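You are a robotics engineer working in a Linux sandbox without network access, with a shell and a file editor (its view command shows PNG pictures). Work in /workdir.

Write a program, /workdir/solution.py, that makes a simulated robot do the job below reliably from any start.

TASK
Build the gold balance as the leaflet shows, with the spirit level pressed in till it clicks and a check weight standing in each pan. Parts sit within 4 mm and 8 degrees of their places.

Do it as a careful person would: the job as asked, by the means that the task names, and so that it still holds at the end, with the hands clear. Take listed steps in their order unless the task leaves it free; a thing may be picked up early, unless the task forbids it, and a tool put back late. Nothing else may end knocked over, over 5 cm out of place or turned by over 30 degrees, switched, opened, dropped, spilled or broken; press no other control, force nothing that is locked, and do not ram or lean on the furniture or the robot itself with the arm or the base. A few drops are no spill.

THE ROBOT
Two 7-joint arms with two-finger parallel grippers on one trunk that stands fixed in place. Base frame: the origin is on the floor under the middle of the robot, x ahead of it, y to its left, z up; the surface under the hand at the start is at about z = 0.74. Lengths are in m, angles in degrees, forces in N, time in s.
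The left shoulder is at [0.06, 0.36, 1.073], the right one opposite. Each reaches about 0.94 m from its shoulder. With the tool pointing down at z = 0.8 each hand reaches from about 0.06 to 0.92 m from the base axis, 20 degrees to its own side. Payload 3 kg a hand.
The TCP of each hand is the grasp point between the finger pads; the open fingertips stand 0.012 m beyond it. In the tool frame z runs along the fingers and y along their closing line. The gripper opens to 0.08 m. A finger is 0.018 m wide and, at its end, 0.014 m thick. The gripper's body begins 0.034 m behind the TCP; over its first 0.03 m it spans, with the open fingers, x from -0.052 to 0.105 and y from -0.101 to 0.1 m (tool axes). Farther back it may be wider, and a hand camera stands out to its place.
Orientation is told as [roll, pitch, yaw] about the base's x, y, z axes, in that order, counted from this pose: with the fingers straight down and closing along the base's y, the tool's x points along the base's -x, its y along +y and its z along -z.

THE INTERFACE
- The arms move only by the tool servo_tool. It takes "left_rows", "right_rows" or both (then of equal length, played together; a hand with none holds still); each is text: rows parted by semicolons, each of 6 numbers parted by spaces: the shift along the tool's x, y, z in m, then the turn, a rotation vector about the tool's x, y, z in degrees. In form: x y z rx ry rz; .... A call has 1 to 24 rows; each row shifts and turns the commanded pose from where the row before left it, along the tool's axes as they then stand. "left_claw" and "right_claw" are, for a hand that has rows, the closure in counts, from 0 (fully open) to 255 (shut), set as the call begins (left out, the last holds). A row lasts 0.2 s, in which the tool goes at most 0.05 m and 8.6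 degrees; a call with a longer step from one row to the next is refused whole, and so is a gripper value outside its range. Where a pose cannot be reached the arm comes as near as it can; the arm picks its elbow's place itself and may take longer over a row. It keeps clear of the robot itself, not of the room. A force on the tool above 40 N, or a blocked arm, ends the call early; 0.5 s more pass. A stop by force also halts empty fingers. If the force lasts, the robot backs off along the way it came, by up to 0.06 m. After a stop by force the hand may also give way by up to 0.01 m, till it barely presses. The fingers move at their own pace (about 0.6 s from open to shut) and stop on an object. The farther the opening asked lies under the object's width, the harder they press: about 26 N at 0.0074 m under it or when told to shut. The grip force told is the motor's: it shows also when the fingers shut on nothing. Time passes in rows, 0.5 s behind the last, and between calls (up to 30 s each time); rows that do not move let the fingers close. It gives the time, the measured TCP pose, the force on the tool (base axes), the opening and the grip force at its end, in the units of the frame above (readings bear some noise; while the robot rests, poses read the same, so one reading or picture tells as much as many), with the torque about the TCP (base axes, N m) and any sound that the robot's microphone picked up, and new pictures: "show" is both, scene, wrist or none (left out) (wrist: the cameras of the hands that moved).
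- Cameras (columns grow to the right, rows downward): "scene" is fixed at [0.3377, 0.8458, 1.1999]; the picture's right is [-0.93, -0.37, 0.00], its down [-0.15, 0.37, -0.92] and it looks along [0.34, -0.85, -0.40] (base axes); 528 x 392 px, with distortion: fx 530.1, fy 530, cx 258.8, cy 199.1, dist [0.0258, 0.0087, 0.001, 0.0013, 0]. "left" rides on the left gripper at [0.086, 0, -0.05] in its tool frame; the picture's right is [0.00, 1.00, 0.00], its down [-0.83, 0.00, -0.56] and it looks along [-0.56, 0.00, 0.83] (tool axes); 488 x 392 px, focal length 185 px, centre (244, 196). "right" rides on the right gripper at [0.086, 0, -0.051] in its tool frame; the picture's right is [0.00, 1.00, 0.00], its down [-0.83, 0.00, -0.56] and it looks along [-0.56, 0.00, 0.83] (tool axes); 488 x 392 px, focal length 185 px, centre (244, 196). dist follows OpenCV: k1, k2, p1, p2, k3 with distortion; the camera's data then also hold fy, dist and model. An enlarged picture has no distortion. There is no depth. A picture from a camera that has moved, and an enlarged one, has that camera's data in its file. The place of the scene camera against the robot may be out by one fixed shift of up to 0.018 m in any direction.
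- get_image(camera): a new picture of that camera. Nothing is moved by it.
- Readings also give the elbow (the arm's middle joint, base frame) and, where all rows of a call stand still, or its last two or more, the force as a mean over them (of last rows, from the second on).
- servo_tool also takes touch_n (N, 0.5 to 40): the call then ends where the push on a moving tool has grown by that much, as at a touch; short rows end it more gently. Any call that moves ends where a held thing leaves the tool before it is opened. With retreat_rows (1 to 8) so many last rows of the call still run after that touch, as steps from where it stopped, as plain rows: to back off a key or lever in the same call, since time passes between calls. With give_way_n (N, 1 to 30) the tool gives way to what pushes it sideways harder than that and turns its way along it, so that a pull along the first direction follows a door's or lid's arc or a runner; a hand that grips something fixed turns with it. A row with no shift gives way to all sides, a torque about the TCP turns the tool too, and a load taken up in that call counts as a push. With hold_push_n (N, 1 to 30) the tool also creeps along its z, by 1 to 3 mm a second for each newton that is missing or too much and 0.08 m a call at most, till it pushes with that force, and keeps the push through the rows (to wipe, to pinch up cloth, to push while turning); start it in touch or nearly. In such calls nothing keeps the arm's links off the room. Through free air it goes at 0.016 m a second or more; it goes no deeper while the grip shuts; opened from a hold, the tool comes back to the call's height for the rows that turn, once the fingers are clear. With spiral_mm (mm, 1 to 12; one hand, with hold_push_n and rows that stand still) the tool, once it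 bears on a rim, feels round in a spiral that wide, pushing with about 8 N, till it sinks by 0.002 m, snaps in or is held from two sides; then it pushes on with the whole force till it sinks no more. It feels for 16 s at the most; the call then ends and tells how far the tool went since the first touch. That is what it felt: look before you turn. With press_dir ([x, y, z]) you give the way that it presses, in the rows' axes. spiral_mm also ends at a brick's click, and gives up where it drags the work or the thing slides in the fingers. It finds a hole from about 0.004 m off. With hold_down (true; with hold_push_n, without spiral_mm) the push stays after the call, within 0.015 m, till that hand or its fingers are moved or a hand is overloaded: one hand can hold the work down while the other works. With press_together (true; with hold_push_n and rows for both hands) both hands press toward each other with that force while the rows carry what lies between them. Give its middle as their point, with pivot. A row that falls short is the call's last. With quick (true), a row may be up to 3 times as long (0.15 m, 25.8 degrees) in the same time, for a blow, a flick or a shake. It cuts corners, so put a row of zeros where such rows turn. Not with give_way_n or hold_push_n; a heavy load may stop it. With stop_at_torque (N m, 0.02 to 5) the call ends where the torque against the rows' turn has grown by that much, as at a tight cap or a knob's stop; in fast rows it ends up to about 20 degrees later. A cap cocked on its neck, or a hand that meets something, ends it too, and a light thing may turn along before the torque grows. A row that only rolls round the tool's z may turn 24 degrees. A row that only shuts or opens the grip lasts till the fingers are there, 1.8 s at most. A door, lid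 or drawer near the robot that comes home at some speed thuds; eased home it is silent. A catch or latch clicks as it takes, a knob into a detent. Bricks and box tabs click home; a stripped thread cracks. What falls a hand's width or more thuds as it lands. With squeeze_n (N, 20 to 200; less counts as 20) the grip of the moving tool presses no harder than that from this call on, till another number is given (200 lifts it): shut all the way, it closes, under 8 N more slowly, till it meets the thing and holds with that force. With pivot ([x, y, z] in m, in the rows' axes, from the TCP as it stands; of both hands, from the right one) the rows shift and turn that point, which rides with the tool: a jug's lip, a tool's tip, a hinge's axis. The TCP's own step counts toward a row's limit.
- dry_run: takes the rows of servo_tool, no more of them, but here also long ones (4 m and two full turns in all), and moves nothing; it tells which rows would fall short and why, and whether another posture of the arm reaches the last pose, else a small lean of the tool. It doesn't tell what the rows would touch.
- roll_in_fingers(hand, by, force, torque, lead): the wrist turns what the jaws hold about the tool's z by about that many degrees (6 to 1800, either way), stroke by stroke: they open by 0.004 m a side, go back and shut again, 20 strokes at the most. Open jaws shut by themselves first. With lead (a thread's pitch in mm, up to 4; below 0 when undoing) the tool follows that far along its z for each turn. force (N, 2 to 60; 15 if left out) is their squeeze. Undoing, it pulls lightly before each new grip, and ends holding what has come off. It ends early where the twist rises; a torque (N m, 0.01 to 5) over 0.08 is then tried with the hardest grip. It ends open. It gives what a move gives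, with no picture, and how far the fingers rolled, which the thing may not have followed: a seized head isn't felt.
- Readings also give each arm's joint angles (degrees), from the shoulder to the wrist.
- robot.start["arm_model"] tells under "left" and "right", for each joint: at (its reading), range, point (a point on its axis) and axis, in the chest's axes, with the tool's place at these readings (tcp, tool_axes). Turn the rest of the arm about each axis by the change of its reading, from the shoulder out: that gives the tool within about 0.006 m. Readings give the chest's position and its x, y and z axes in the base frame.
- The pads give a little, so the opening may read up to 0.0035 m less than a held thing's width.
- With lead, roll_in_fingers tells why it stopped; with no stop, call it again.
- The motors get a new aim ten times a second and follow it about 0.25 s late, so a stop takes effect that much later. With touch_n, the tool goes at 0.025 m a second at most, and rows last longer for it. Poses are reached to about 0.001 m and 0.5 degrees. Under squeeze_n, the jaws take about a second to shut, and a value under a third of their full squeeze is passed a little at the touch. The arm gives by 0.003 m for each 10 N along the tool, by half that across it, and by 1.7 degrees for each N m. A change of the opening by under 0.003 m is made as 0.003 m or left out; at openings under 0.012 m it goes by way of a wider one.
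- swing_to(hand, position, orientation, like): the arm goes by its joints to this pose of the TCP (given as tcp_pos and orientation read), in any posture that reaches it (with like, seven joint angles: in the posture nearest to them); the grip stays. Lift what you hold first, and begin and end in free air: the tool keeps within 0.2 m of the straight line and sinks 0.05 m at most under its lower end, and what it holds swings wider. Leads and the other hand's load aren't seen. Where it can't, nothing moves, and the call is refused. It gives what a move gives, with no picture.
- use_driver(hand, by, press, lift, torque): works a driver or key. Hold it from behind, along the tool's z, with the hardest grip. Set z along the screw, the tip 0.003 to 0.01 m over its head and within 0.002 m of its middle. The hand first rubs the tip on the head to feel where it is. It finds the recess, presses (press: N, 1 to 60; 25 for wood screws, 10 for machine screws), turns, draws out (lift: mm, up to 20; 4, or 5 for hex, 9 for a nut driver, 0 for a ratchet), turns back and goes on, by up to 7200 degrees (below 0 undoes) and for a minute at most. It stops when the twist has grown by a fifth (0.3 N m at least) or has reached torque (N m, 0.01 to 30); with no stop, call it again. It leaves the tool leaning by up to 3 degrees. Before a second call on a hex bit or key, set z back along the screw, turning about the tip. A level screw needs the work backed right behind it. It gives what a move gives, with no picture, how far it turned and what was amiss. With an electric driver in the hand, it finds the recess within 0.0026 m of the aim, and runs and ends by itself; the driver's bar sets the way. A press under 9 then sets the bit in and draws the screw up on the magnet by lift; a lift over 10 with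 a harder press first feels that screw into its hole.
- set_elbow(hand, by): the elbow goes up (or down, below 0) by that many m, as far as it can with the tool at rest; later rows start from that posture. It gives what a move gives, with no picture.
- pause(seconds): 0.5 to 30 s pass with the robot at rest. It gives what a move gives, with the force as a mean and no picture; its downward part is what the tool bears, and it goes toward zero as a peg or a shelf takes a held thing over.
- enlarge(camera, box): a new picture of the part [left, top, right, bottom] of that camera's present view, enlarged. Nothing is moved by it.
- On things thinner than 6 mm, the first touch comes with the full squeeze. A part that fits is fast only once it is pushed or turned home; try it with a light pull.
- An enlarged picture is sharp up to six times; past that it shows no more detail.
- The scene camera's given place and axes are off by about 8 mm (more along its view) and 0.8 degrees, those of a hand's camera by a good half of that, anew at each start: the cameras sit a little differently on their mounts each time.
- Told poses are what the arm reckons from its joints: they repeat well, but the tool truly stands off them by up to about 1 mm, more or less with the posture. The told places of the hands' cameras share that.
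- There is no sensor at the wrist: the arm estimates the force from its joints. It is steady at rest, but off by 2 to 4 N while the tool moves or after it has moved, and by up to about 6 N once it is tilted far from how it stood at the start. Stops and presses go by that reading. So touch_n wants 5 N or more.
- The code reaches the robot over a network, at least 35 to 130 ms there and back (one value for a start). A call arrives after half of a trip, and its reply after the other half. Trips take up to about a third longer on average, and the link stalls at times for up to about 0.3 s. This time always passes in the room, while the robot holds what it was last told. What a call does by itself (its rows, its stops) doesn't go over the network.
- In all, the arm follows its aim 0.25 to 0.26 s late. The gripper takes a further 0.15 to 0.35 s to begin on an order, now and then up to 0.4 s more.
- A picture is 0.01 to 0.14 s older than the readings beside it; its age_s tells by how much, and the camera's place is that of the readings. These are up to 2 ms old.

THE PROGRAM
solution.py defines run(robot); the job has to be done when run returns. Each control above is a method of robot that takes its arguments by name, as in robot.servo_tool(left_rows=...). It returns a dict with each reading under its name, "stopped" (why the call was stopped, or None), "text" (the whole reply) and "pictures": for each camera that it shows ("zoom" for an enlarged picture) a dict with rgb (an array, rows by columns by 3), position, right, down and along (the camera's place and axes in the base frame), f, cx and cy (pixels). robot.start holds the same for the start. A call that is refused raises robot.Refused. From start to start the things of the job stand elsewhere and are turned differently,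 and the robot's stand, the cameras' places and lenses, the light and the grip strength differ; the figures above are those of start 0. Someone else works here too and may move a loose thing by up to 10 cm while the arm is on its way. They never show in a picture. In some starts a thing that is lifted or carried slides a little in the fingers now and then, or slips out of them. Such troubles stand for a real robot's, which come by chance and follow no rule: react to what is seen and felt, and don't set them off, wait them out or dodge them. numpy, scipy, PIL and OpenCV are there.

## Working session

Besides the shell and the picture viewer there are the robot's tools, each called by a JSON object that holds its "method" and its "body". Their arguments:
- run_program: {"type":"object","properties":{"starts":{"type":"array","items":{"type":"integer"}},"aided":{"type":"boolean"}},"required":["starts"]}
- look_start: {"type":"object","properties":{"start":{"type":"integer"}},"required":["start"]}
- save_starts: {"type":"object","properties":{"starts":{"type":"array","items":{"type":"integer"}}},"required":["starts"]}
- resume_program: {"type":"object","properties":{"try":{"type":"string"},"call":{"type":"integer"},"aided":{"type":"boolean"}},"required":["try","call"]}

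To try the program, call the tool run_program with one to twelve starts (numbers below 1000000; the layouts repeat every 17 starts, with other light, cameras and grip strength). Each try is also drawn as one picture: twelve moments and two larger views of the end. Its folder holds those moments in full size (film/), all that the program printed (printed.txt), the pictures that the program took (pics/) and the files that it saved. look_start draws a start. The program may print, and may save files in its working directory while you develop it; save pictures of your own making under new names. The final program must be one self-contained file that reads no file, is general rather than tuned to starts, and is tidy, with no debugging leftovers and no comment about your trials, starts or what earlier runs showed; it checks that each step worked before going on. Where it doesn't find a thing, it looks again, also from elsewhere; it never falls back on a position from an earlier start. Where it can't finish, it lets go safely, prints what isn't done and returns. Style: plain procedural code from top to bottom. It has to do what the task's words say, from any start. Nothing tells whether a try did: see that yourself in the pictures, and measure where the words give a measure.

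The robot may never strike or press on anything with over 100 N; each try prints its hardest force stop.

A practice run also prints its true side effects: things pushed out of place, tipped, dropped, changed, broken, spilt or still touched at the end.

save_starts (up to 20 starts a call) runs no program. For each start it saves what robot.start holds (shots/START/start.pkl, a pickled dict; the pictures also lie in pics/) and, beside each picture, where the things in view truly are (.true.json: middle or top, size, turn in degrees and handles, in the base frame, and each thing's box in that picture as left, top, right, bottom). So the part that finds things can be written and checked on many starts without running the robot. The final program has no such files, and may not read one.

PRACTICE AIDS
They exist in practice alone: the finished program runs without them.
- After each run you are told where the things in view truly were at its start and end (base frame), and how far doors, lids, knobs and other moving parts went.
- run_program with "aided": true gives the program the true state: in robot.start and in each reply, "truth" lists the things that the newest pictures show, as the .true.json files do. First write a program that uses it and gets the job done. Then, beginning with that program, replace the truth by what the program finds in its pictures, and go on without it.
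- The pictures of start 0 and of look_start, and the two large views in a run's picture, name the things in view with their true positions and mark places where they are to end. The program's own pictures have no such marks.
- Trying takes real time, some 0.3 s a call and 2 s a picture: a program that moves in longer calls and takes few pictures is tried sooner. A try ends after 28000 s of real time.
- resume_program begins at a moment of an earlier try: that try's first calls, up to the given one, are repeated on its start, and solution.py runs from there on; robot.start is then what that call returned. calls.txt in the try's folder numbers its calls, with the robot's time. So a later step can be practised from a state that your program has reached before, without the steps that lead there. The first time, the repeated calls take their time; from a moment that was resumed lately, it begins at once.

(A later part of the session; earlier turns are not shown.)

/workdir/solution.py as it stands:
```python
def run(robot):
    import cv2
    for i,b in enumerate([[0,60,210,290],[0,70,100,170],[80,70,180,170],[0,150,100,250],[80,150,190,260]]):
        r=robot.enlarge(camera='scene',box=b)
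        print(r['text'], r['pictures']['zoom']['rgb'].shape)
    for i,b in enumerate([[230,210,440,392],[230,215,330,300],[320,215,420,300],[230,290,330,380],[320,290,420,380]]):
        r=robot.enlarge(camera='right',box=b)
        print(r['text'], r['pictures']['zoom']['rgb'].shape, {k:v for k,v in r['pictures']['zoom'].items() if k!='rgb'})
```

View /tmp/m0.png

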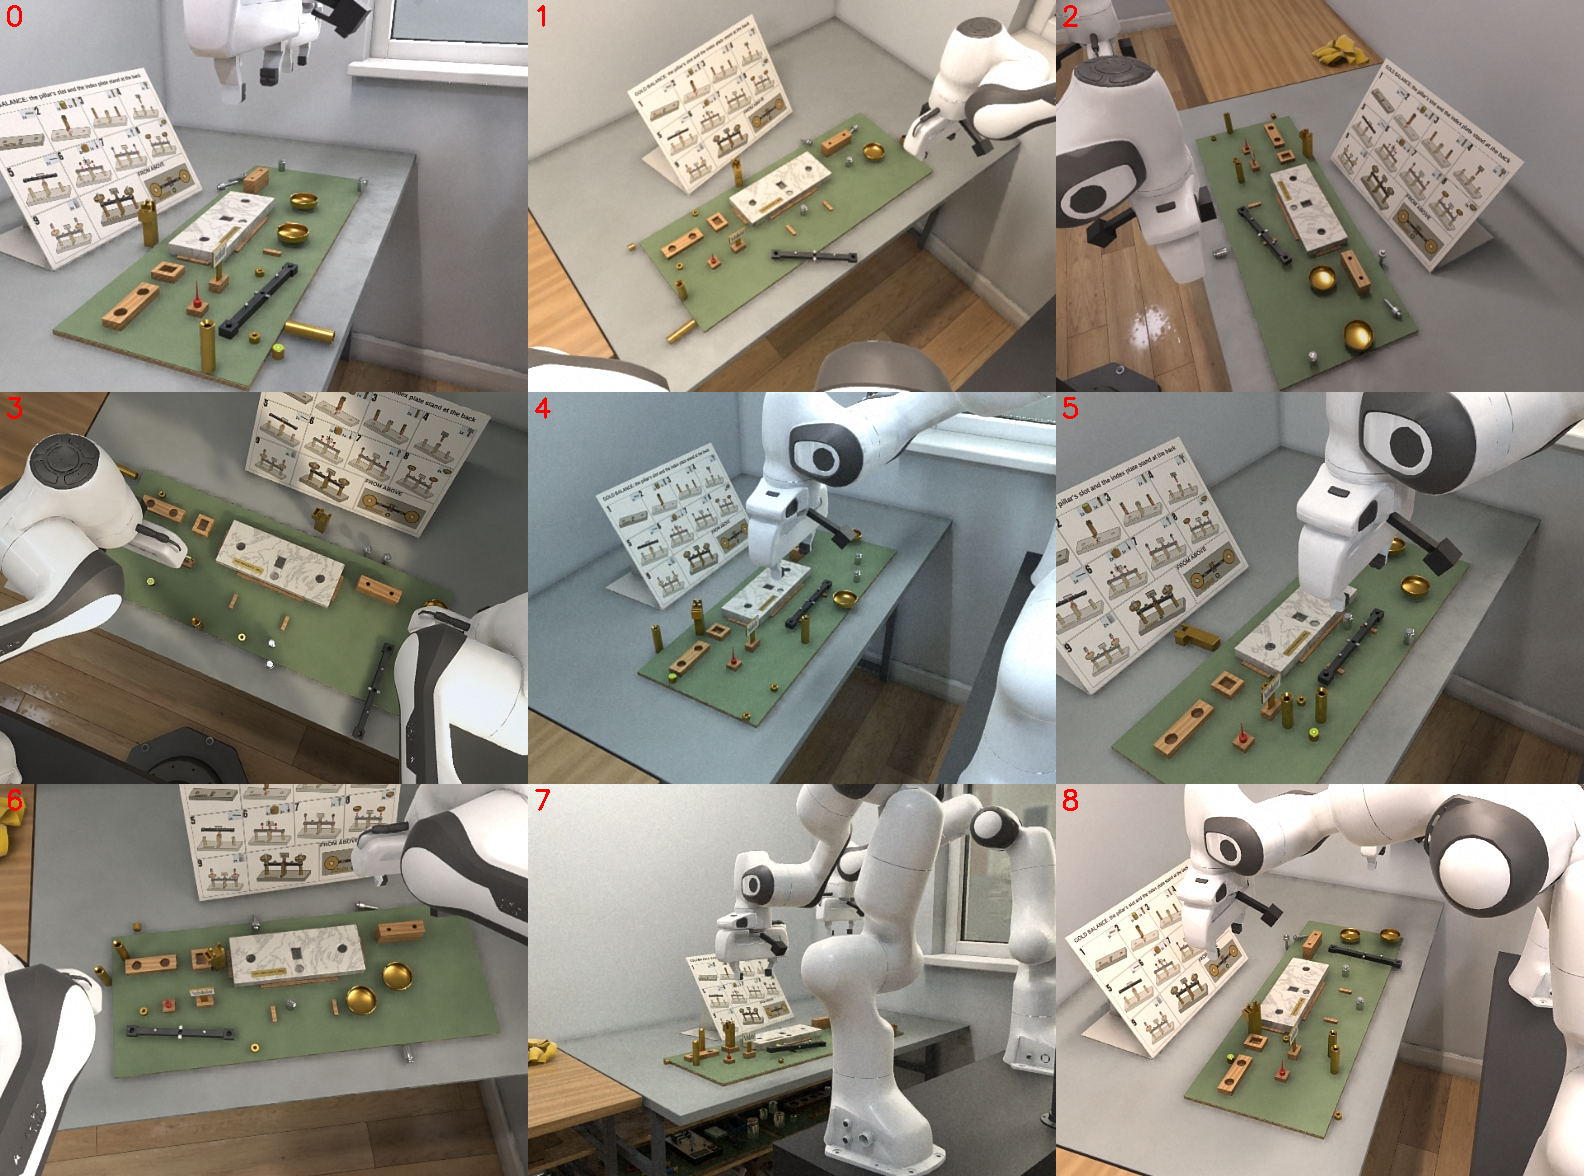

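View /tmp/m1.png

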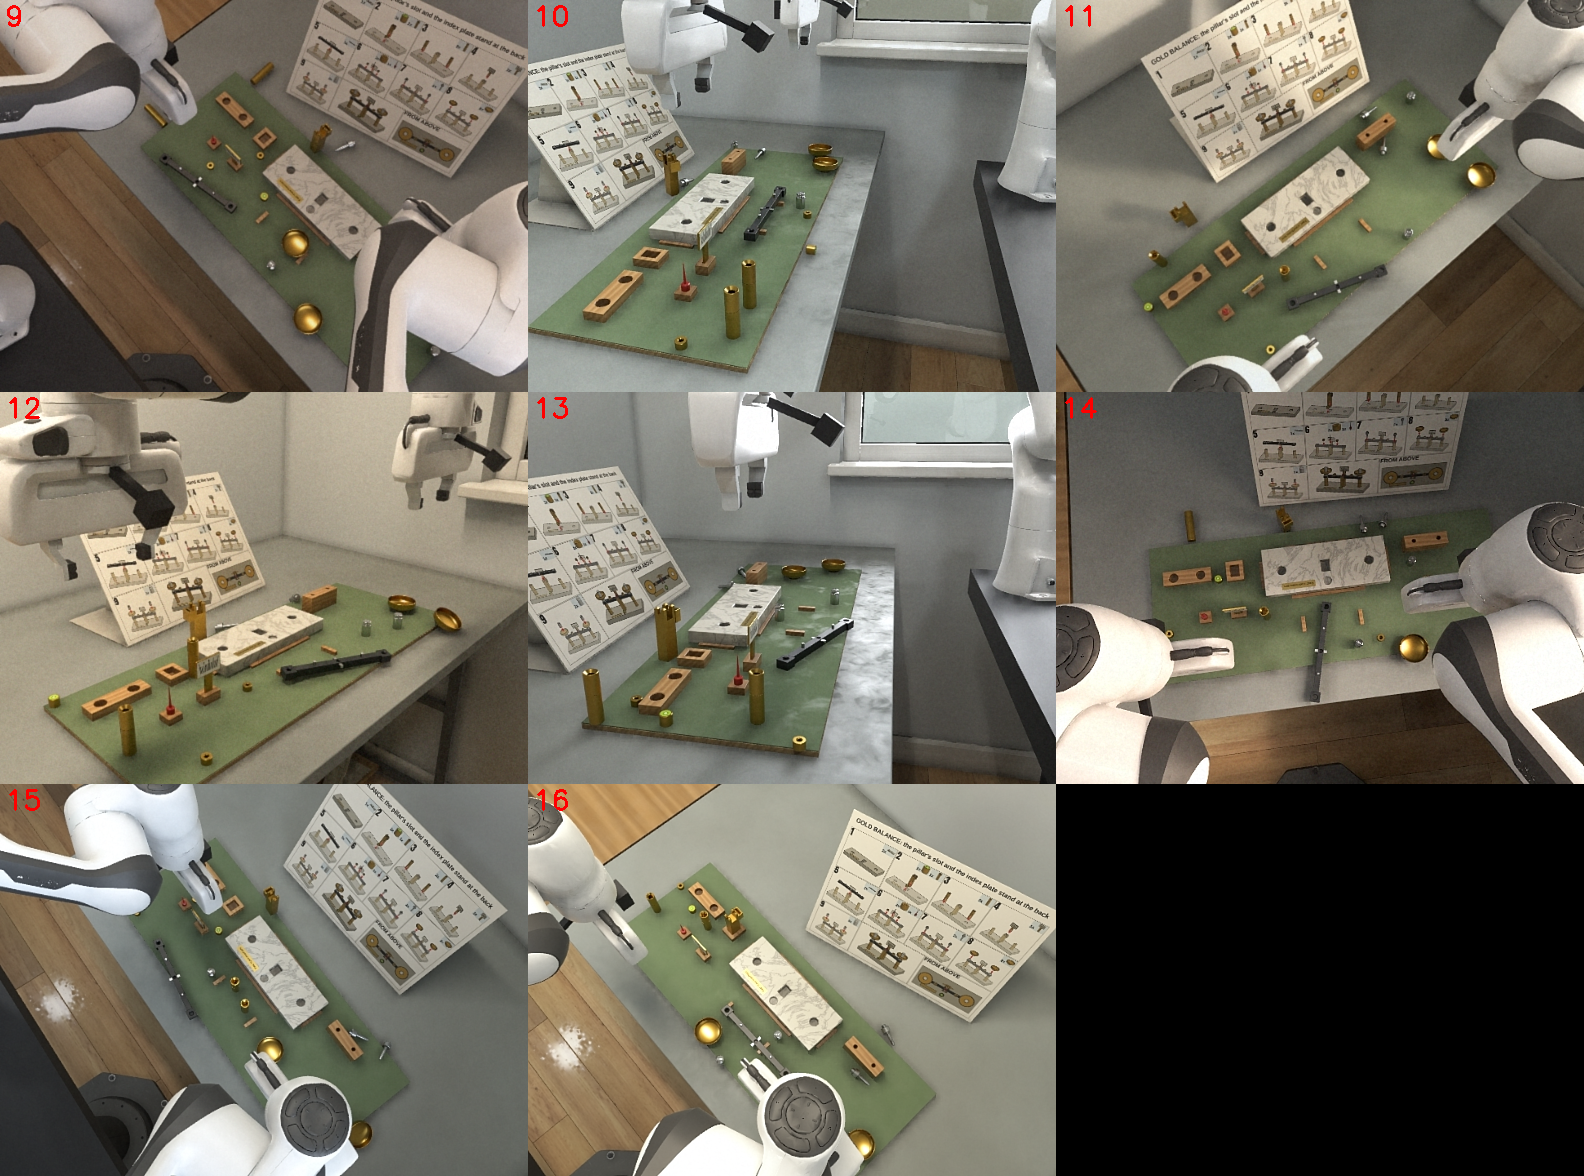

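```bash
cd /workdir; ls -R runs/002_start0 | head -60; cat runs/002_start0/calls.txt; python3 - <<'E'
import json,collections
allp=collections.defaultdict(list)
for s in range(17):
    seen={}
    for c in ['scene','left','right']:
        for t in json.load(open(f'shots/{s}/pics/000_{c}.true.json'))['things']:
            seen[(t['name'],tuple(t['centre']))]=t
    print(s,len(seen), end='; ')
    for (n,c),t in seen.items(): allp[n].append((s,c,t['yaw'],t['tilt']))
print()
for n,l in allp.items():
    print(n)
    print('  '+' | '.join(f"{s}:{c[0]:.3f},{c[1]:.3f},{c[2]:.3f} y{y:.0f} t{t}" for s,c,y,t in l))
E
```

```text
runs/002_start0:
calls.txt
film
film.png
pics
printed.txt
solution.py

runs/002_start0/film:
00_0s.png
01_0s.png
02_0s.png
03_0s.png
04_0s.png
05_0s.png
06_2s.png
07_2s.png
08_2s.png
09_2s.png
10_2s.png
11_2s.png

runs/002_start0/pics:
000_left.json
000_left.png
000_right.json
000_right.png
000_scene.json
000_scene.png
001_zoom.json
001_zoom.png
002_zoom.json
002_zoom.png
003_zoom.json
003_zoom.png
004_zoom.json
004_zoom.png
005_zoom.json
005_zoom.png
006_zoom.json
006_zoom.png
007_zoom.json
007_zoom.png
008_zoom.json
008_zoom.png
009_zoom.json
009_zoom.png
010_zoom.json
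010_zoom.png
1 0.1 s enlarge
2 0.3 s enlarge
3 0.4 s enlarge
4 0.6 s enlarge
5 0.7 s enlarge
6 0.8 s enlarge
7 0.9 s enlarge
8 1.1 s enlarge
9 1.2 s enlarge
10 1.5 s enlarge
0 16; 1 16; 2 16; 3 16; 4 16; 5 16; 6 16; 7 16; 8 16; 9 16; 10 16; 11 16; 12 16; 13 16; 14 16; 15 16; 16 16; 
balance pillar
  0:0.836,0.110,0.783 y9 t0 | 1:0.871,0.085,0.792 y-113 t0 | 2:0.852,0.248,0.792 y13 t0 | 3:0.796,-0.082,0.783 y-9 t0 | 4:0.730,0.271,0.792 y30 t0 | 5:0.818,0.197,0.750 y96 t90 | 6:0.676,0.174,0.792 y26 t0 | 7:0.699,0.202,0.794 y-90 t0 | 8:0.663,0.074,0.792 y-25 t0 | 9:0.771,0.159,0.792 y-95 t0 | 10:0.783,-0.111,0.783 y53 t0 | 11:0.902,0.174,0.783 y-5 t0 | 12:0.804,0.052,0.792 y-9 t0 | 13:0.686,0.142,0.792 y166 t0 | 14:0.829,-0.015,0.783 y115 t0 | 15:0.765,0.149,0.792 y-6 t0 | 16:0.799,0.252,0.794 y-90 t0
gold balance beam
  0:0.578,0.210,0.760 y-98 t0 | 1:0.570,0.075,0.759 y-129 t7 | 2:0.654,0.023,0.767 y-75 t4 | 3:0.505,-0.319,0.760 y1 t0 | 4:0.563,0.062,0.768 y-90 t0 | 5:0.563,0.062,0.768 y-90 t0 | 6:0.547,0.253,0.760 y81 t0 | 7:0.554,0.061,0.768 y84 t4 | 8:0.507,-0.314,0.760 y-3 t0 | 9:0.514,0.275,0.760 y100 t0 | 10:0.563,-0.038,0.768 y-90 t0 | 11:0.604,0.028,0.760 y70 t0 | 12:0.565,-0.057,0.764 y67 t7 | 13:0.468,0.057,0.760 y-113 t0 | 14:0.553,-0.056,0.760 y-15 t0 | 15:0.484,0.135,0.760 y-100 t0 | 16:0.659,0.021,0.768 y91 t0
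index plate
  0:0.652,0.202,0.787 y-90 t2 | 1:0.702,0.202,0.787 y-90 t2 | 2:0.702,0.252,0.787 y-90 t2 | 3:0.602,0.152,0.787 y-90 t2 | 4:0.602,0.252,0.787 y-90 t2 | 5:0.602,0.252,0.787 y-90 t2 | 6:0.605,0.202,0.787 y-90 t3 | 7:0.603,0.202,0.787 y-90 t0 | 8:0.555,0.102,0.787 y-90 t3 | 9:0.602,0.252,0.787 y-90 t2 | 10:0.602,0.152,0.787 y-90 t2 | 11:0.702,0.152,0.787 y-90 t2 | 12:0.652,0.152,0.787 y-90 t2 | 13:0.552,0.152,0.787 y-90 t2 | 14:0.652,0.102,0.787 y-90 t2 | 15:0.602,0.202,0.787 y-90 t2 | 16:0.703,0.252,0.787 y-90 t0
red pointer
  0:0.653,0.272,0.777 y-90 t0 | 1:0.703,0.272,0.777 y-90 t0 | 2:0.703,0.322,0.777 y-90 t0 | 3:0.603,0.222,0.777 y-90 t0 | 4:0.603,0.322,0.777 y-90 t0 | 5:0.603,0.322,0.777 y-90 t0 | 6:0.603,0.272,0.777 y-90 t0 | 7:0.603,0.272,0.777 y-90 t0 | 8:0.553,0.172,0.777 y-90 t0 | 9:0.603,0.322,0.777 y-90 t0 | 10:0.603,0.222,0.777 y-90 t0 | 11:0.703,0.222,0.777 y-90 t0 | 12:0.653,0.222,0.777 y-90 t0 | 13:0.553,0.222,0.777 y-90 t0 | 14:0.653,0.172,0.777 y-90 t0 | 15:0.603,0.272,0.777 y-90 t0 | 16:0.703,0.322,0.777 y-90 t0
guide post
  0:0.491,0.255,0.749 y-89 t90 | 0:0.585,0.373,0.783 y-132 t0 | 1:0.674,0.372,0.783 y49 t0 | 1:0.609,0.418,0.749 y-178 t90 | 2:0.680,0.422,0.783 y139 t0 | 2:0.656,0.217,0.783 y144 t0 | 3:0.745,0.376,0.749 y177 t90 | 3:0.486,0.067,0.783 y118 t0 | 4:0.777,0.354,0.774 y-58 t0 | 4:0.513,0.179,0.783 y-115 t0 | 5:0.568,0.257,0.783 y-132 t0 | 5:0.530,0.221,0.783 y-58 t0 | 6:0.672,0.391,0.774 y-119 t0 | 6:0.718,0.354,0.783 y-108 t0 | 7:0.646,0.350,0.783 y103 t0 | 7:0.746,0.266,0.783 y12 t0 | 8:0.458,0.120,0.783 y-111 t0 | 8:0.477,0.078,0.783 y-63 t0 | 9:0.810,0.385,0.749 y-86 t90 | 9:0.553,0.468,0.749 y179 t90 | 10:0.512,0.283,0.783 y118 t0 | 10:0.511,0.221,0.783 y43 t0 | 11:0.684,0.092,0.783 y167 t0 | 11:0.862,0.260,0.783 y-170 t0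 | 12:0.722,0.123,0.783 y45 t0 | 12:0.634,0.302,0.783 y-133 t0 | 13:0.700,0.327,0.783 y-128 t0 | 13:0.509,0.289,0.783 y137 t0 | 14:0.858,0.191,0.749 y-88 t90 | 14:0.640,0.046,0.783 y70 t0 | 15:0.582,0.035,0.783 y-27 t0 | 15:0.571,-0.017,0.783 y-76 t0 | 16:0.754,0.300,0.783 y-130 t0 | 16:0.694,0.413,0.783 y-133 t0
trim collar
  0:0.608,0.144,0.754 y-74 t0 | 0:0.553,0.302,0.754 y2 t0 | 1:0.852,0.230,0.754 y47 t0 | 1:0.745,0.340,0.754 y178 t0 | 2:0.628,0.409,0.754 y0 t0 | 2:0.663,0.296,0.754 y137 t0 | 3:0.725,0.268,0.754 y43 t0 | 3:0.499,-0.026,0.754 y93 t0 | 4:0.504,0.427,0.754 y-38 t0 | 4:0.497,0.338,0.754 y-180 t0 | 5:0.639,0.219,0.754 y69 t0 | 5:0.574,0.211,0.754 y36 t0 | 6:0.501,0.116,0.754 y107 t0 | 6:0.598,0.321,0.754 y81 t0 | 7:0.505,0.169,0.754 y-45 t0 | 7:0.735,0.391,0.747 y1 t90 | 8:0.586,0.067,0.754 y-109 t0 | 8:0.419,0.224,0.745 y11 t0 | 9:0.658,0.229,0.754 y30 t0 | 9:0.561,0.286,0.754 y43 t0 | 10:0.493,-0.062,0.754 y15 t0 | 10:0.565,0.318,0.754 y-112 t0 | 11:0.597,0.323,0.754 y18 t0 | 11:0.596,0.199,0.754 y-135 t0 | 12:0.548,0.246,0.754 y-66 t0 | 12:0.630,0.092,0.754 y-169 t0 | 13:0.671,0.282,0.754 y-138 t0 | 13:0.450,0.330,0.754 y96 t0 | 14:0.565,-0.182,0.754 y-150 t0 | 14:0.628,0.248,0.754 y-162 t0 | 15:0.501,0.322,0.754 y68 t0 | 15:0.632,0.269,0.754 y143 t0 | 16:0.772,0.423,0.754 y158 t0 | 16:0.606,0.417,0.754 y137 t0
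pan carrier
  0:0.815,-0.237,0.754 y155 t69 | 0:0.822,-0.195,0.752 y71 t99 | 1:0.820,-0.277,0.756 y11 t80 | 1:0.873,-0.151,0.753 y-89 t63 | 2:0.875,-0.141,0.765 y-123 t0 | 2:0.840,-0.247,0.756 y12 t80 | 3:0.774,-0.244,0.765 y47 t0 | 3:0.776,-0.200,0.765 y9 t0 | 4:0.741,-0.236,0.756 y-122 t80 | 5:0.731,-0.218,0.756 y-168 t80 | 5:0.772,-0.212,0.765 y-30 t0 | 6:0.767,0.085,0.753 y-90 t65 | 6:0.779,-0.156,0.747 y-54 t80 | 7:0.779,0.088,0.747 y-128 t80 | 7:0.762,-0.057,0.755 y-130 t74 | 8:0.726,-0.292,0.765 y-153 t0 | 8:0.703,-0.346,0.756 y145 t80 | 9:0.683,-0.247,0.756 y2 t80 | 9:0.815,0.119,0.747 y-93 t79 | 10:0.780,-0.169,0.747 y-50 t80 | 10:0.676,-0.357,0.756 y-5 t80 | 11:0.772,-0.249,0.756 y-145 t80 | 11:0.853,-0.280,0.756 y-179 t80 | 12:0.821,-0.042,0.752 y130 t100 | 12:0.820,-0.245,0.753 y-115 t63 | 13:0.707,-0.197,0.755 y-112 t76 | 13:0.701,-0.299,0.756 y38 t80 | 14:0.819,-0.231,0.753 y-114 t63 | 14:0.815,-0.181,0.754 y75 t69 | 15:0.765,-0.272,0.754 y49 t106 | 15:0.740,-0.214,0.756 y-150 t80 | 16:0.773,-0.179,0.756 y-174 t80 | 16:0.884,-0.156,0.747 y-21 t79
brass pan
  0:0.622,-0.141,0.761 y-90 t0 | 0:0.596,0.010,0.761 y40 t0 | 1:0.717,-0.263,0.761 y-17 t0 | 1:0.683,-0.370,0.756 y79 t28 | 2:0.734,-0.139,0.761 y17 t0 | 2:0.748,-0.278,0.761 y26 t0 | 3:0.627,-0.422,0.755 y1 t23 | 3:0.703,-0.380,0.761 y12 t0 | 4:0.614,-0.294,0.761 y37 t0 | 4:0.496,0.010,0.761 y23 t0 | 5:0.538,-0.146,0.761 y-94 t0 | 5:0.642,-0.252,0.761 y86 t0 | 6:0.608,-0.178,0.761 y-90 t0 | 6:0.567,-0.098,0.761 y-167 t0 | 7:0.646,-0.220,0.761 y-5 t0 | 7:0.509,-0.315,0.761 y129 t0 | 8:0.570,-0.389,0.761 y-75 t0 | 8:0.463,-0.427,0.761 y-110 t0 | 9:0.483,-0.092,0.761 y-180 t0 | 9:0.572,0.032,0.761 y169 t0 | 10:0.535,-0.399,0.761 y95 t0 | 10:0.505,-0.304,0.761 y-118 t0 | 11:0.587,-0.353,0.761 y147 t0 | 11:0.688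,-0.335,0.761 y158 t0 | 12:0.516,-0.357,0.756 y129 t29 | 12:0.618,-0.362,0.761 y-78 t0 | 13:0.495,-0.380,0.761 y15 t0 | 13:0.578,-0.305,0.761 y-81 t0 | 14:0.534,-0.243,0.761 y-88 t0 | 14:0.651,-0.299,0.761 y99 t0 | 15:0.560,-0.125,0.761 y-97 t0 | 15:0.607,-0.369,0.756 y173 t29 | 16:0.599,0.105,0.761 y-2 t0 | 16:0.677,-0.269,0.761 y120 t0
check weight
  0:0.531,-0.286,0.764 y17 t0 | 0:0.741,-0.342,0.764 y21 t0 | 1:0.685,0.014,0.764 y-125 t0 | 1:0.733,-0.186,0.764 y-99 t0 | 2:0.652,-0.284,0.764 y-118 t0 | 2:0.549,0.022,0.749 y-90 t90 | 3:0.510,-0.089,0.764 y-131 t0 | 3:0.469,-0.102,0.755 y-86 t0 | 4:0.545,-0.182,0.764 y75 t0 | 4:0.513,-0.101,0.764 y-65 t0 | 5:0.488,-0.010,0.764 y143 t0 | 5:0.601,0.016,0.764 y-9 t0 | 6:0.576,0.037,0.764 y-116 t0 | 6:0.456,-0.171,0.749 y91 t90 | 7:0.614,-0.337,0.764 y163 t0 | 7:0.505,-0.131,0.764 y114 t0 | 8:0.463,-0.099,0.764 y122 t0 | 8:0.533,-0.217,0.764 y87 t0 | 9:0.617,-0.298,0.764 y18 t0 | 9:0.504,0.033,0.764 y-77 t0 | 10:0.515,-0.100,0.764 y-79 t0 | 10:0.744,-0.368,0.764 y-137 t0 | 11:0.818,-0.372,0.764 y126 t0 | 11:0.593,-0.148,0.764 y55 t0 | 12:0.578,-0.275,0.764 y-33 t0 | 12:0.604,-0.204,0.764 y42 t0 | 13:0.465,-0.148,0.764 y-133 t0 | 13:0.554,-0.040,0.764 y-179 t0 | 14:0.716,-0.270,0.764 y-140 t0 | 14:0.558,-0.134,0.764 y-128 t0 | 15:0.557,0.094,0.764 y-177 t0 | 15:0.564,-0.279,0.764 y44 t0 | 16:0.702,0.000,0.764 y161 t0 | 16:0.579,0.042,0.764 y150 t0
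spirit level
  0:0.517,0.309,0.747 y-174 t0 | 1:0.866,0.402,0.748 y-3 t90 | 2:0.822,0.449,0.748 y1 t90 | 3:0.532,0.202,0.756 y135 t0 | 4:0.685,0.418,0.756 y154 t0 | 5:0.521,0.255,0.756 y3 t0 | 6:0.785,0.329,0.748 y91 t90 | 7:0.605,0.091,0.756 y-171 t0 | 8:0.672,0.166,0.756 y-130 t0 | 9:0.597,0.152,0.756 y89 t0 | 10:0.462,0.051,0.748 y88 t90 | 11:0.805,0.328,0.756 y-94 t0 | 12:0.805,0.320,0.756 y-170 t0 | 13:0.615,0.316,0.756 y-156 t0 | 14:0.730,0.138,0.756 y147 t0 | 15:0.630,0.170,0.756 y-165 t0 | 16:0.754,0.356,0.756 y-26 t0
balance base
  0:0.728,0.012,0.761 y-90 t0 | 4:0.678,0.062,0.761 y-90 t0 | 6:0.678,0.012,0.761 y-90 t0 | 7:0.678,0.012,0.761 y-90 t0 | 9:0.678,0.062,0.761 y-90 t0 | 10:0.678,-0.038,0.761 y-90 t0 | 13:0.628,-0.038,0.761 y-90 t0 | 15:0.678,0.012,0.761 y-90 t0
balance job board
  1:0.723,0.012,0.763 y-90 t0 | 2:0.723,0.062,0.763 y-90 t0 | 3:0.623,-0.038,0.763 y-90 t0 | 4:0.623,0.062,0.763 y-90 t0 | 5:0.623,0.062,0.763 y-90 t0 | 11:0.723,-0.038,0.763 y-90 t0 | 12:0.673,-0.038,0.763 y-90 t0 | 14:0.673,-0.088,0.763 y-90 t0 | 16:0.723,0.062,0.763 y-90 t0
leaflet
  8:0.915,-0.005,0.873 y-94 t0
```

```bash
cd /workdir; python3 - <<'E'
import cv2,numpy as np
p='runs/002_start0/pics/'
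r=lambda i:cv2.imread(p+f'{i:03d}_zoom.png')
cv2.imwrite('/tmp/a.png',np.vstack([np.hstack([r(2),r(3)]),np.hstack([r(4),r(5)])]))
f=lambda i:r(i)[::-1,::-1]
cv2.imwrite('/tmp/b.png',np.vstack([np.hstack([f(10),f(9)]),np.hstack([f(8),f(7)])]))
E
```

```text
(no output)
```

View /tmp/b.png

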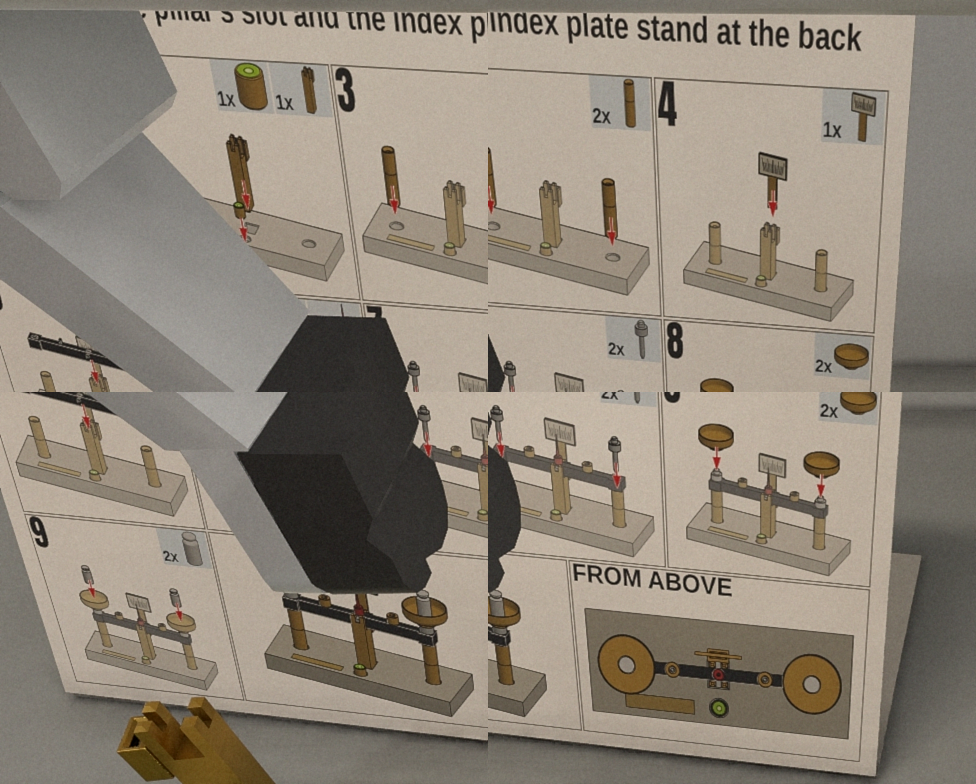

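View /workdir/runs/002_start0/film.png

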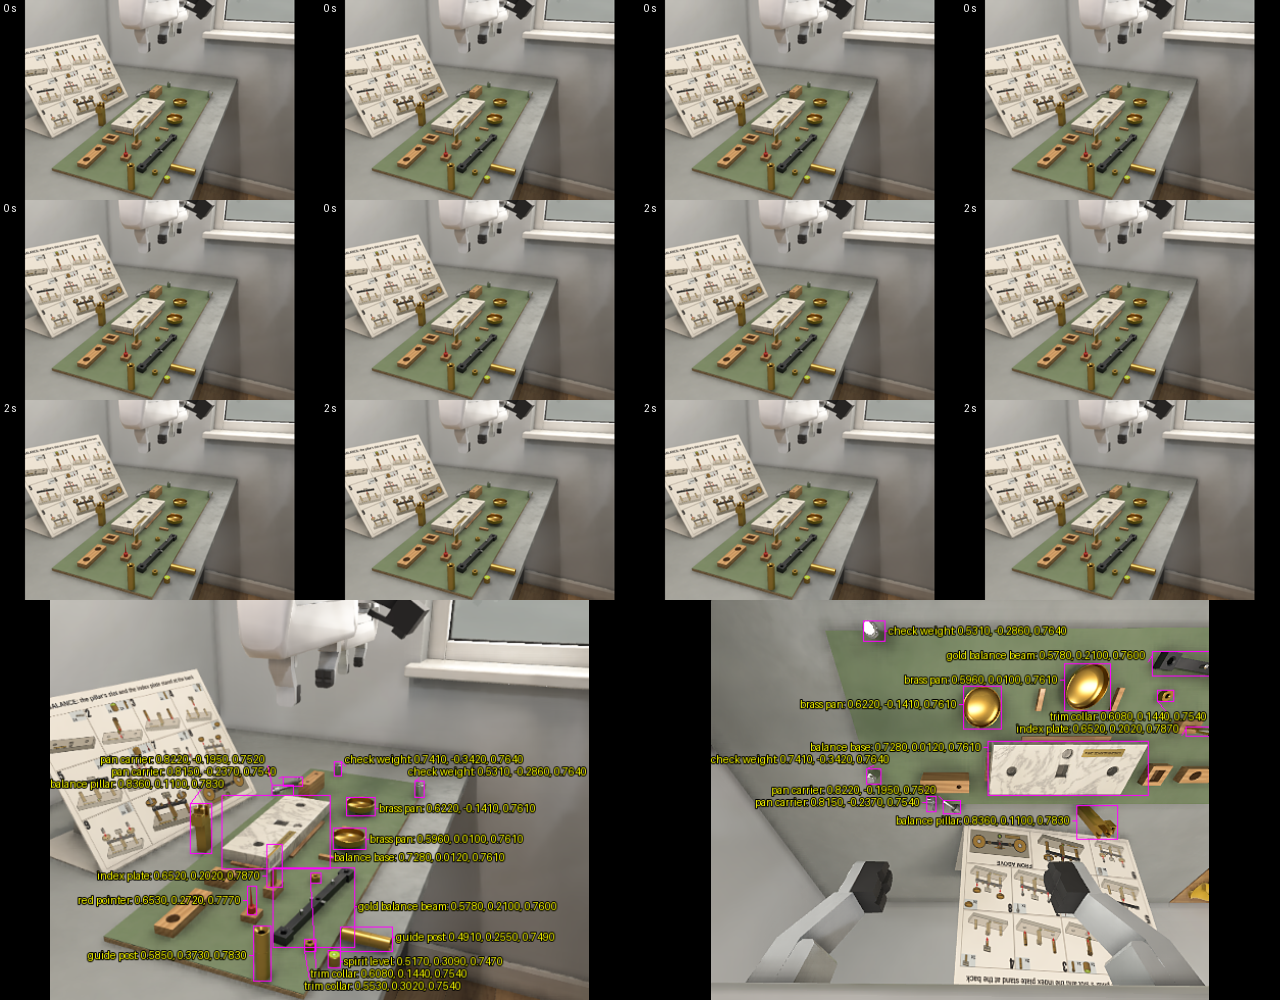

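```bash
cd /workdir; pip list 2>/dev/null | head -40; which gcc g++ cc; mkdir -p dev; cat > dev/lib0.py <<'E'
import numpy as np, cv2, pickle
from scipy.spatial.transform import Rotation as Rot
R0=np.diag([-1.,1.,-1.])
S={}
def rpy(r,p,y): return Rot.from_euler('xyz',[r,p,y],degrees=True).as_matrix()@R0
def init(robot):
    S['robot']=robot; S['last']=robot.start; S['log']=[]
def pose(h):
    r=S['last']; return np.array(r[h+'_tcp_pos']), rpy(*r[h+'_orientation'])
def rows(p0,Ra,p1,Rb,step=0.04,ang=8):
    rv=Rot.from_matrix(Ra.T@Rb).as_rotvec()
    n=int(max(1,np.ceil(np.linalg.norm(p1-p0)/step),np.ceil(np.degrees(np.linalg.norm(rv))/ang)))
    out=[];R=Ra
    for i in range(n):
        out.append(np.r_[R.T@(p1-p0)/n,np.degrees(rv)/n]); R=R@Rot.from_rotvec(rv/n).as_matrix()
    return out
def txt(rs): return ';'.join(' '.join(f'{v:.5f}' for v in r) for r in rs)
def move(h,p,R,step=0.04,**kw):
    p0,Ra=pose(h); rs=rows(p0,Ra,np.array(p,float),R,step)
    for i in range(0,len(rs),24):
        S['last']=S['robot'].servo_tool(**{h+'_rows':txt(rs[i:i+24])},**kw)
        if S['last']['stopped']: print('STOP',S['last']['stopped']); break
    p2,R2=pose(h)
    print(h,'err',np.round((p2-p)*1000,1),round(np.degrees(Rot.from_matrix(R2.T@R).magnitude()),2),S['last']['t'],S['last'][h+'_joint angles'])
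    return S['last']
CP=np.array([0.086,0,-0.0505]); CR=np.array([[0,1,0],[-0.8276,0,-0.5613],[-0.5613,0,0.8276]])
def zoom(h,P,half,tag=''):
    p,R=pose(h); c=CR@(R.T@(np.array(P)-p)-CP); u=244+185.3*c[0]/c[2]; v=196+185.3*c[1]/c[2]
    w=max(41,185.3*half/c[2]); hh=w*392/488
    u=np.clip(u,w,488-w); v=np.clip(v,hh,392-hh)
    r=S['robot'].enlarge(camera=h,box=[int(u-w),int(v-hh),int(u+w),int(v+hh)])
    S['log'].append((tag,h,p,R,r['pictures']['zoom'],r.get('truth')))
    return r
def look(h,P,d,R,off=0):
    """put the camera at distance d from P, P being off degrees above the optical axis"""
    a=np.radians(off); ray=R@(CR[2]*np.cos(a)-CR[1]*np.sin(a))
    return move(h,np.array(P)-d*ray-R@CP,R)
def save(): pickle.dump(S['log'],open('log.pkl','wb'))
E
cat > dev/e1.py <<'E'
def run(robot):
    init(robot)
    print(robot.start.get('truth'))
    print([m for m in dir(robot) if not m.startswith('_')])
    r=move('left',[0.5,0.5,1.1],rpy(0,0,0))
    print(r['text']); print([k for k in r])
    move('right',[0.74,0.03,1.05],rpy(0,-35,0))
    robot.get_image(camera='right')
    for z,x in [(0.93,1.05),(0.86,1.0),(0.79,0.96)]:
        for y in [0.19,0.08,-0.03]:
            zoom('right',[x,y,z],0.075,'leaf')
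    save()
E
cat dev/lib0.py dev/e1.py > solution.py
```

```text
which: no gcc in (/usr/local/sbin:/usr/local/bin:/usr/sbin:/usr/bin:/sbin:/bin)
which: no g++ in (/usr/local/sbin:/usr/local/bin:/usr/sbin:/usr/bin:/sbin:/bin)
which: no cc in (/usr/local/sbin:/usr/local/bin:/usr/sbin:/usr/bin:/sbin:/bin)
```

{"method": "run_program", "body": {"starts": [0], "aided": true}}

```text
start 0: the program ran to its end; ended at 5 s after 12 calls; force stops 0; side effects: none; picture: runs/003_start0/film.png
truly, at the start (base frame, m): balance pillar middle [0.836, 0.11, 0.783], turned 9.0 degrees; gold balance beam middle [0.578, 0.21, 0.76], turned -98.0 degrees; index plate middle [0.652, 0.202, 0.787], turned -90.0 degrees; red pointer middle [0.653, 0.272, 0.777], turned -90.0 degrees; guide post middle [0.491, 0.255, 0.749], turned -89.0 degrees; trim collar middle [0.608, 0.144, 0.754], turned -74.0 degrees; pan carrier middle [0.815, -0.237, 0.754], turned 155.0 degrees; brass pan middle [0.622, -0.141, 0.761], turned -90.0 degrees; check weight middle [0.531, -0.286, 0.764], turned 17.0 degrees; guide post middle [0.585, 0.373, 0.783], turned -132.0 degrees; trim collar middle [0.553, 0.302, 0.754], turned 2.0 degrees; pan carrier middle [0.822, -0.195, 0.752], turned 71.0 degrees; brass pan middle [0.596, 0.01, 0.761], turned 40.0 degrees; check weight middle [0.741, -0.342, 0.764], turned 21.0 degrees; spirit level middle [0.517, 0.309, 0.747], turned -174.0 degrees; balance base middle [0.728, 0.012, 0.761], turned -90.0 degrees
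truly, at the end (base frame, m): balance pillar middle [0.836, 0.11, 0.783], turned 9.0 degrees; gold balance beam middle [0.578, 0.21, 0.76], turned -98.0 degrees; index plate middle [0.652, 0.202, 0.787], turned -90.0 degrees; red pointer middle [0.653, 0.272, 0.777], turned -90.0 degrees; guide post middle [0.491, 0.255, 0.749], turned -89.0 degrees; trim collar middle [0.608, 0.144, 0.754], turned -74.0 degrees; pan carrier middle [0.815, -0.237, 0.754], turned 155.0 degrees; brass pan middle [0.622, -0.141, 0.761], turned -90.0 degrees; check weight middle [0.531, -0.286, 0.764], turned 17.0 degrees; guide post middle [0.585, 0.373, 0.783], turned -132.0 degrees; trim collar middle [0.553, 0.302, 0.754], turned 2.0 degrees; pan carrier middle [0.822, -0.195, 0.752], turned 71.0 degrees; brass pan middle [0.596, 0.01, 0.761], turned 40.0 degrees; check weight middle [0.741, -0.342, 0.764], turned 21.0 degrees; spirit level middle [0.517, 0.309, 0.747], turned -174.0 degrees; balance base middle [0.728, 0.012, 0.761], turned -90.0 degrees
ght', 'centre': [0.531, -0.286, 0.764], 'size': [0.018, 0.018, 0.031], 'yaw': 17.0, 'tilt': 0, 'foot_top_z': [0.749, 0.78]}, {'name': 'guide post', 'centre': [0.585, 0.373, 0.783], 'size': [0.018, 0.018, 0.067], 'yaw': -132.0, 'tilt': 0, 'foot_top_z': [0.749, 0.816]}, {'name': 'trim collar', 'centre': [0.553, 0.302, 0.754], 'size': [0.015, 0.015, 0.01], 'yaw': 2.0, 'tilt': 0, 'foot_top_z': [0.749, 0.759]}, {'name': 'pan carrier', 'centre': [0.822, -0.195, 0.752], 'size': [0.018, 0.018, 0.05], 'yaw': 71.0, 'tilt': 99, 'foot_top_z': [0.738, 0.765]}, {'name': 'brass pan', 'centre': [0.596, 0.01, 0.761], 'size': [0.058, 0.058, 0.023], 'yaw': 40.0, 'tilt': 0, 'foot_top_z': [0.749, 0.772]}, {'name': 'check weight', 'centre': [0.741, -0.342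, 0.764], 'size': [0.018, 0.018, 0.031], 'yaw': 21.0, 'tilt': 0, 'foot_top_z': [0.749, 0.78]}, {'name': 'spirit level', 'centre': [0.517, 0.309, 0.747], 'size': [0.016, 0.016, 0.015], 'yaw': -174.0, 'tilt': 0, 'foot_top_z': [0.74, 0.755]}, {'name': 'balance base', 'centre': [0.728, 0.012, 0.761], 'size': [0.26, 0.1, 0.024], 'yaw': -90.0, 'tilt': 0, 'foot_top_z': [0.749, 0.773]}]
['Refused', 'start']
left err [ 0.2 -0.2  0.1] 0.2 1.4 [-6.9, -16.3, -10.0, 131.7, -2.9, 64.4, -15.3]
t: 1.4
left_tcp_pos: [0.5002, 0.4998, 1.1001]
left_orientation: [-0.2, 0.0, 0.0]
left_ft_force: [-1.6, 1.0, 0.1]
left_moment: [-0.04, -0.25, 0.14]
left_grip_width: 0.08
left_gripper_force: 0.0
left_joint angles: [-6.9, -16.3, -10.0, 131.7, -2.9, 64.4, -15.3]
left_elbow: [0.048, 0.373, 1.3991]
right_tcp_pos: [0.6603, -0.1694, 1.042]
right_orientation: [0.0, -0.1, 0.1]
right_ft_force: [1.1, -0.1, -1.2]
right_moment: [0.02, 0.12, 0.01]
right_grip_width: 0.08
right_gripper_force: 0.0
right_joint angles: [13.5, 15.5, 4.6, 102.5, -1.4, 62.1, 18.5]
right_elbow: [0.218, -0.3149, 1.3559]
left joints allow a turn about the tool's z of: [200.0, -140.0]
chest position: [0.0003, -0.0003, 1.073]
chest axes: [[1.0, 0.0001, 0.0], [-0.0001, 1.0, 0.0002], [0.0, -0.0002, 1.0]]
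['stopped', 'text', 't', 'left_tcp_pos', 'left_orientation', 'left_ft_force', 'left_moment', 'left_grip_width', 'left_gripper_force', 'left_joint angles', 'left_elbow', 'right_tcp_pos', 'right_orientation', 'right_ft_force', 'right_moment', 'right_grip_width', 'right_gripper_force', 'right_joint angles', 'right_elbow', "left joints allow a turn about the tool's z of", 'chest position', 'chest axes', 'truth', 'pictures']
right err [-0.7 -0.2 -0.3] 0.53 3.2 [33.6, 30.9, -2.3, 87.9, -29.9, 34.9, 52.9]
```

```bash
cd /workdir; ls runs/003_start0; head -c 900 runs/003_start0/printed.txt; cat > dev/sheet.py <<'E'
import sys,pickle,cv2,numpy as np
def sheet(ims,cols,out,scale=1.0,labels=None):
    ims=[np.ascontiguousarray(cv2.resize(i,None,fx=scale,fy=scale,interpolation=cv2.INTER_AREA)) if scale!=1 else np.ascontiguousarray(i).copy() for i in ims]
    h=max(i.shape[0] for i in ims);w=max(i.shape[1] for i in ims)
    o=np.zeros((h*((len(ims)+cols-1)//cols),w*cols,3),np.uint8)
    for k,i in enumerate(ims):
        if i.ndim==2: i=np.dstack([i]*3)
        if labels: cv2.putText(i,str(labels[k]),(3,14),0,0.45,(255,0,255),1)
        o[k//cols*h:k//cols*h+i.shape[0],k%cols*w:k%cols*w+i.shape[1]]=i
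    cv2.imwrite(out,o[:,:,::-1])
if __name__=='__main__':
    L=pickle.load(open(sys.argv[1],'rb')); a,b,cols=map(int,sys.argv[2:5]); sc=float(sys.argv[5]) if len(sys.argv)>5 else 1
    sheet([l[4]['rgb'][::-1,::-1] for l in L[a:b]],cols,sys.argv[6] if len(sys.argv)>6 else '/tmp/a.png',sc,[f'{a+k} {l[0]}' for k,l in enumerate(L[a:b])])
E
python3 dev/sheet.py runs/003_start0/log.pkl 0 9 3; python3 -c "
import pkgutil;print([m.name for m in pkgutil.iter_modules() if 'site-packages' in str(m.module_finder.path) or 'dist-packages' in str(m.module_finder.path)])"; python3 -V
```

```text
calls.txt
film
film.png
log.pkl
pics
printed.txt
solution.py
[{'name': 'balance pillar', 'centre': [0.836, 0.11, 0.783], 'size': [0.021, 0.036, 0.086], 'yaw': 9.0, 'tilt': 0, 'foot_top_z': [0.74, 0.826]}, {'name': 'gold balance beam', 'centre': [0.578, 0.21, 0.76], 'size': [0.204, 0.025, 0.022], 'yaw': -98.0, 'tilt': 0, 'foot_top_z': [0.749, 0.771]}, {'name': 'index plate', 'centre': [0.652, 0.202, 0.787], 'size': [0.046, 0.003, 0.072], 'yaw': -90.0, 'tilt': 2, 'foot_top_z': [0.751, 0.823]}, {'name': 'red pointer', 'centre': [0.653, 0.272, 0.777], 'size': [0.012, 0.012, 0.05], 'yaw': -90.0, 'tilt': 0, 'foot_top_z': [0.752, 0.802]}, {'name': 'guide post', 'centre': [0.491, 0.255, 0.749], 'size': [0.018, 0.018, 0.067], 'yaw': -89.0, 'tilt': 90, 'foot_top_z': [0.738, 0.759]}, {'name': 'trim collar', 'centre': [0.608, 0.144, 0.754], 'size': [0.015, 0.015, 0.01], 'yaw': -74.0, 'tilt': 0, 'foot_top_z': [0.749, 0.759]}, {'name': 'pan carrier', 'centre': ['OpenGL', 'PIL', 'absl', 'etils', 'fsspec', 'glfw', 'importlib_resources', 'mujoco', 'numpy', 'scipy', 'typing_extensions', 'zipp']
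Python 3.13.15
```

View /tmp/a.png

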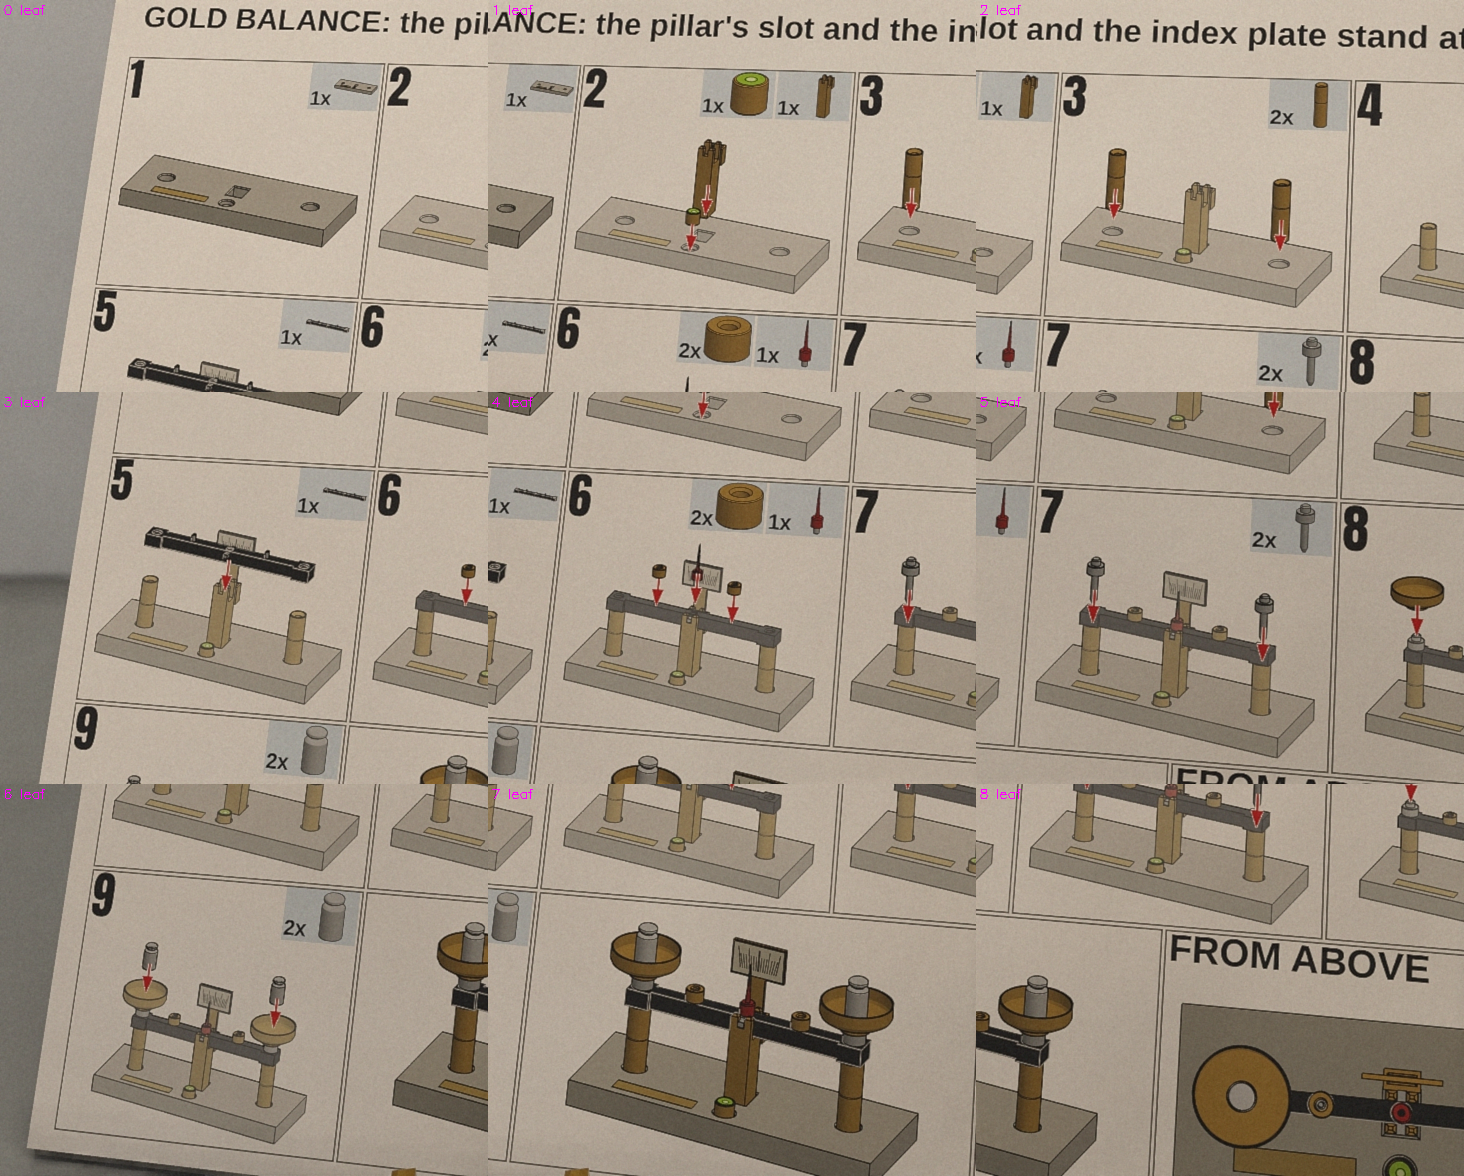

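```bash
cd /workdir; cat > dev/e2.py <<'E'
def run(robot):
    init(robot)
    T=robot.start['truth']
    def c(n,k=0): return np.array([t for t in T if t['name']==n][k]['centre'])
    move('right',[0.5,-0.45,1.05],rpy(0,0,0))
    B=c('balance base')
    jobs=[('pillar',c('balance pillar')+[0,0,0.02],0.04),('plate',c('index plate'),0.05),('pointer',c('red pointer'),0.04),('postS',c('guide post',1),0.05),('level',c('spirit level'),0.02),('collar',c('trim collar',1),0.02),('postL',c('guide post',0),0.045),('beamMid',c('gold balance beam'),0.04),('beamEnd',c('gold balance beam')+[0.012,0.085,0],0.03),('baseMid',B+[-0.015,0,0.012],0.04),('baseL',B+[0,0.09,0.012],0.04),('pan',c('brass pan',1),0.04)]
    for n,P,half in jobs:
        look('left',P,0.19,rpy(0,0,0),off=34); zoom('left',P,half,n)
        look('left',P,0.22,rpy(0,-25,0),off=0); zoom('left',P,half,n)
    move('left',[0.5,0.45,1.05],rpy(0,0,0))
    for n,P,half in [('carr0',c('pan carrier',0),0.035),('carr1',c('pan carrier',1),0.035),('weight',c('check weight',0),0.025),('holder',np.array([0.765,-0.2,0.77]),0.05)]:
        look('right',P,0.19,rpy(0,0,0),off=34); zoom('right',P,half,n)
        look('right',P,0.22,rpy(0,-25,0),off=0); zoom('right',P,half,n)
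    save()
E
cat dev/lib0.py dev/e2.py | sed "s/^    print(h,'err'.*/    if np.linalg.norm(p2-p)>0.002: print(h,'err',p2-p)/" > solution.py
```

```text
(no output)
```

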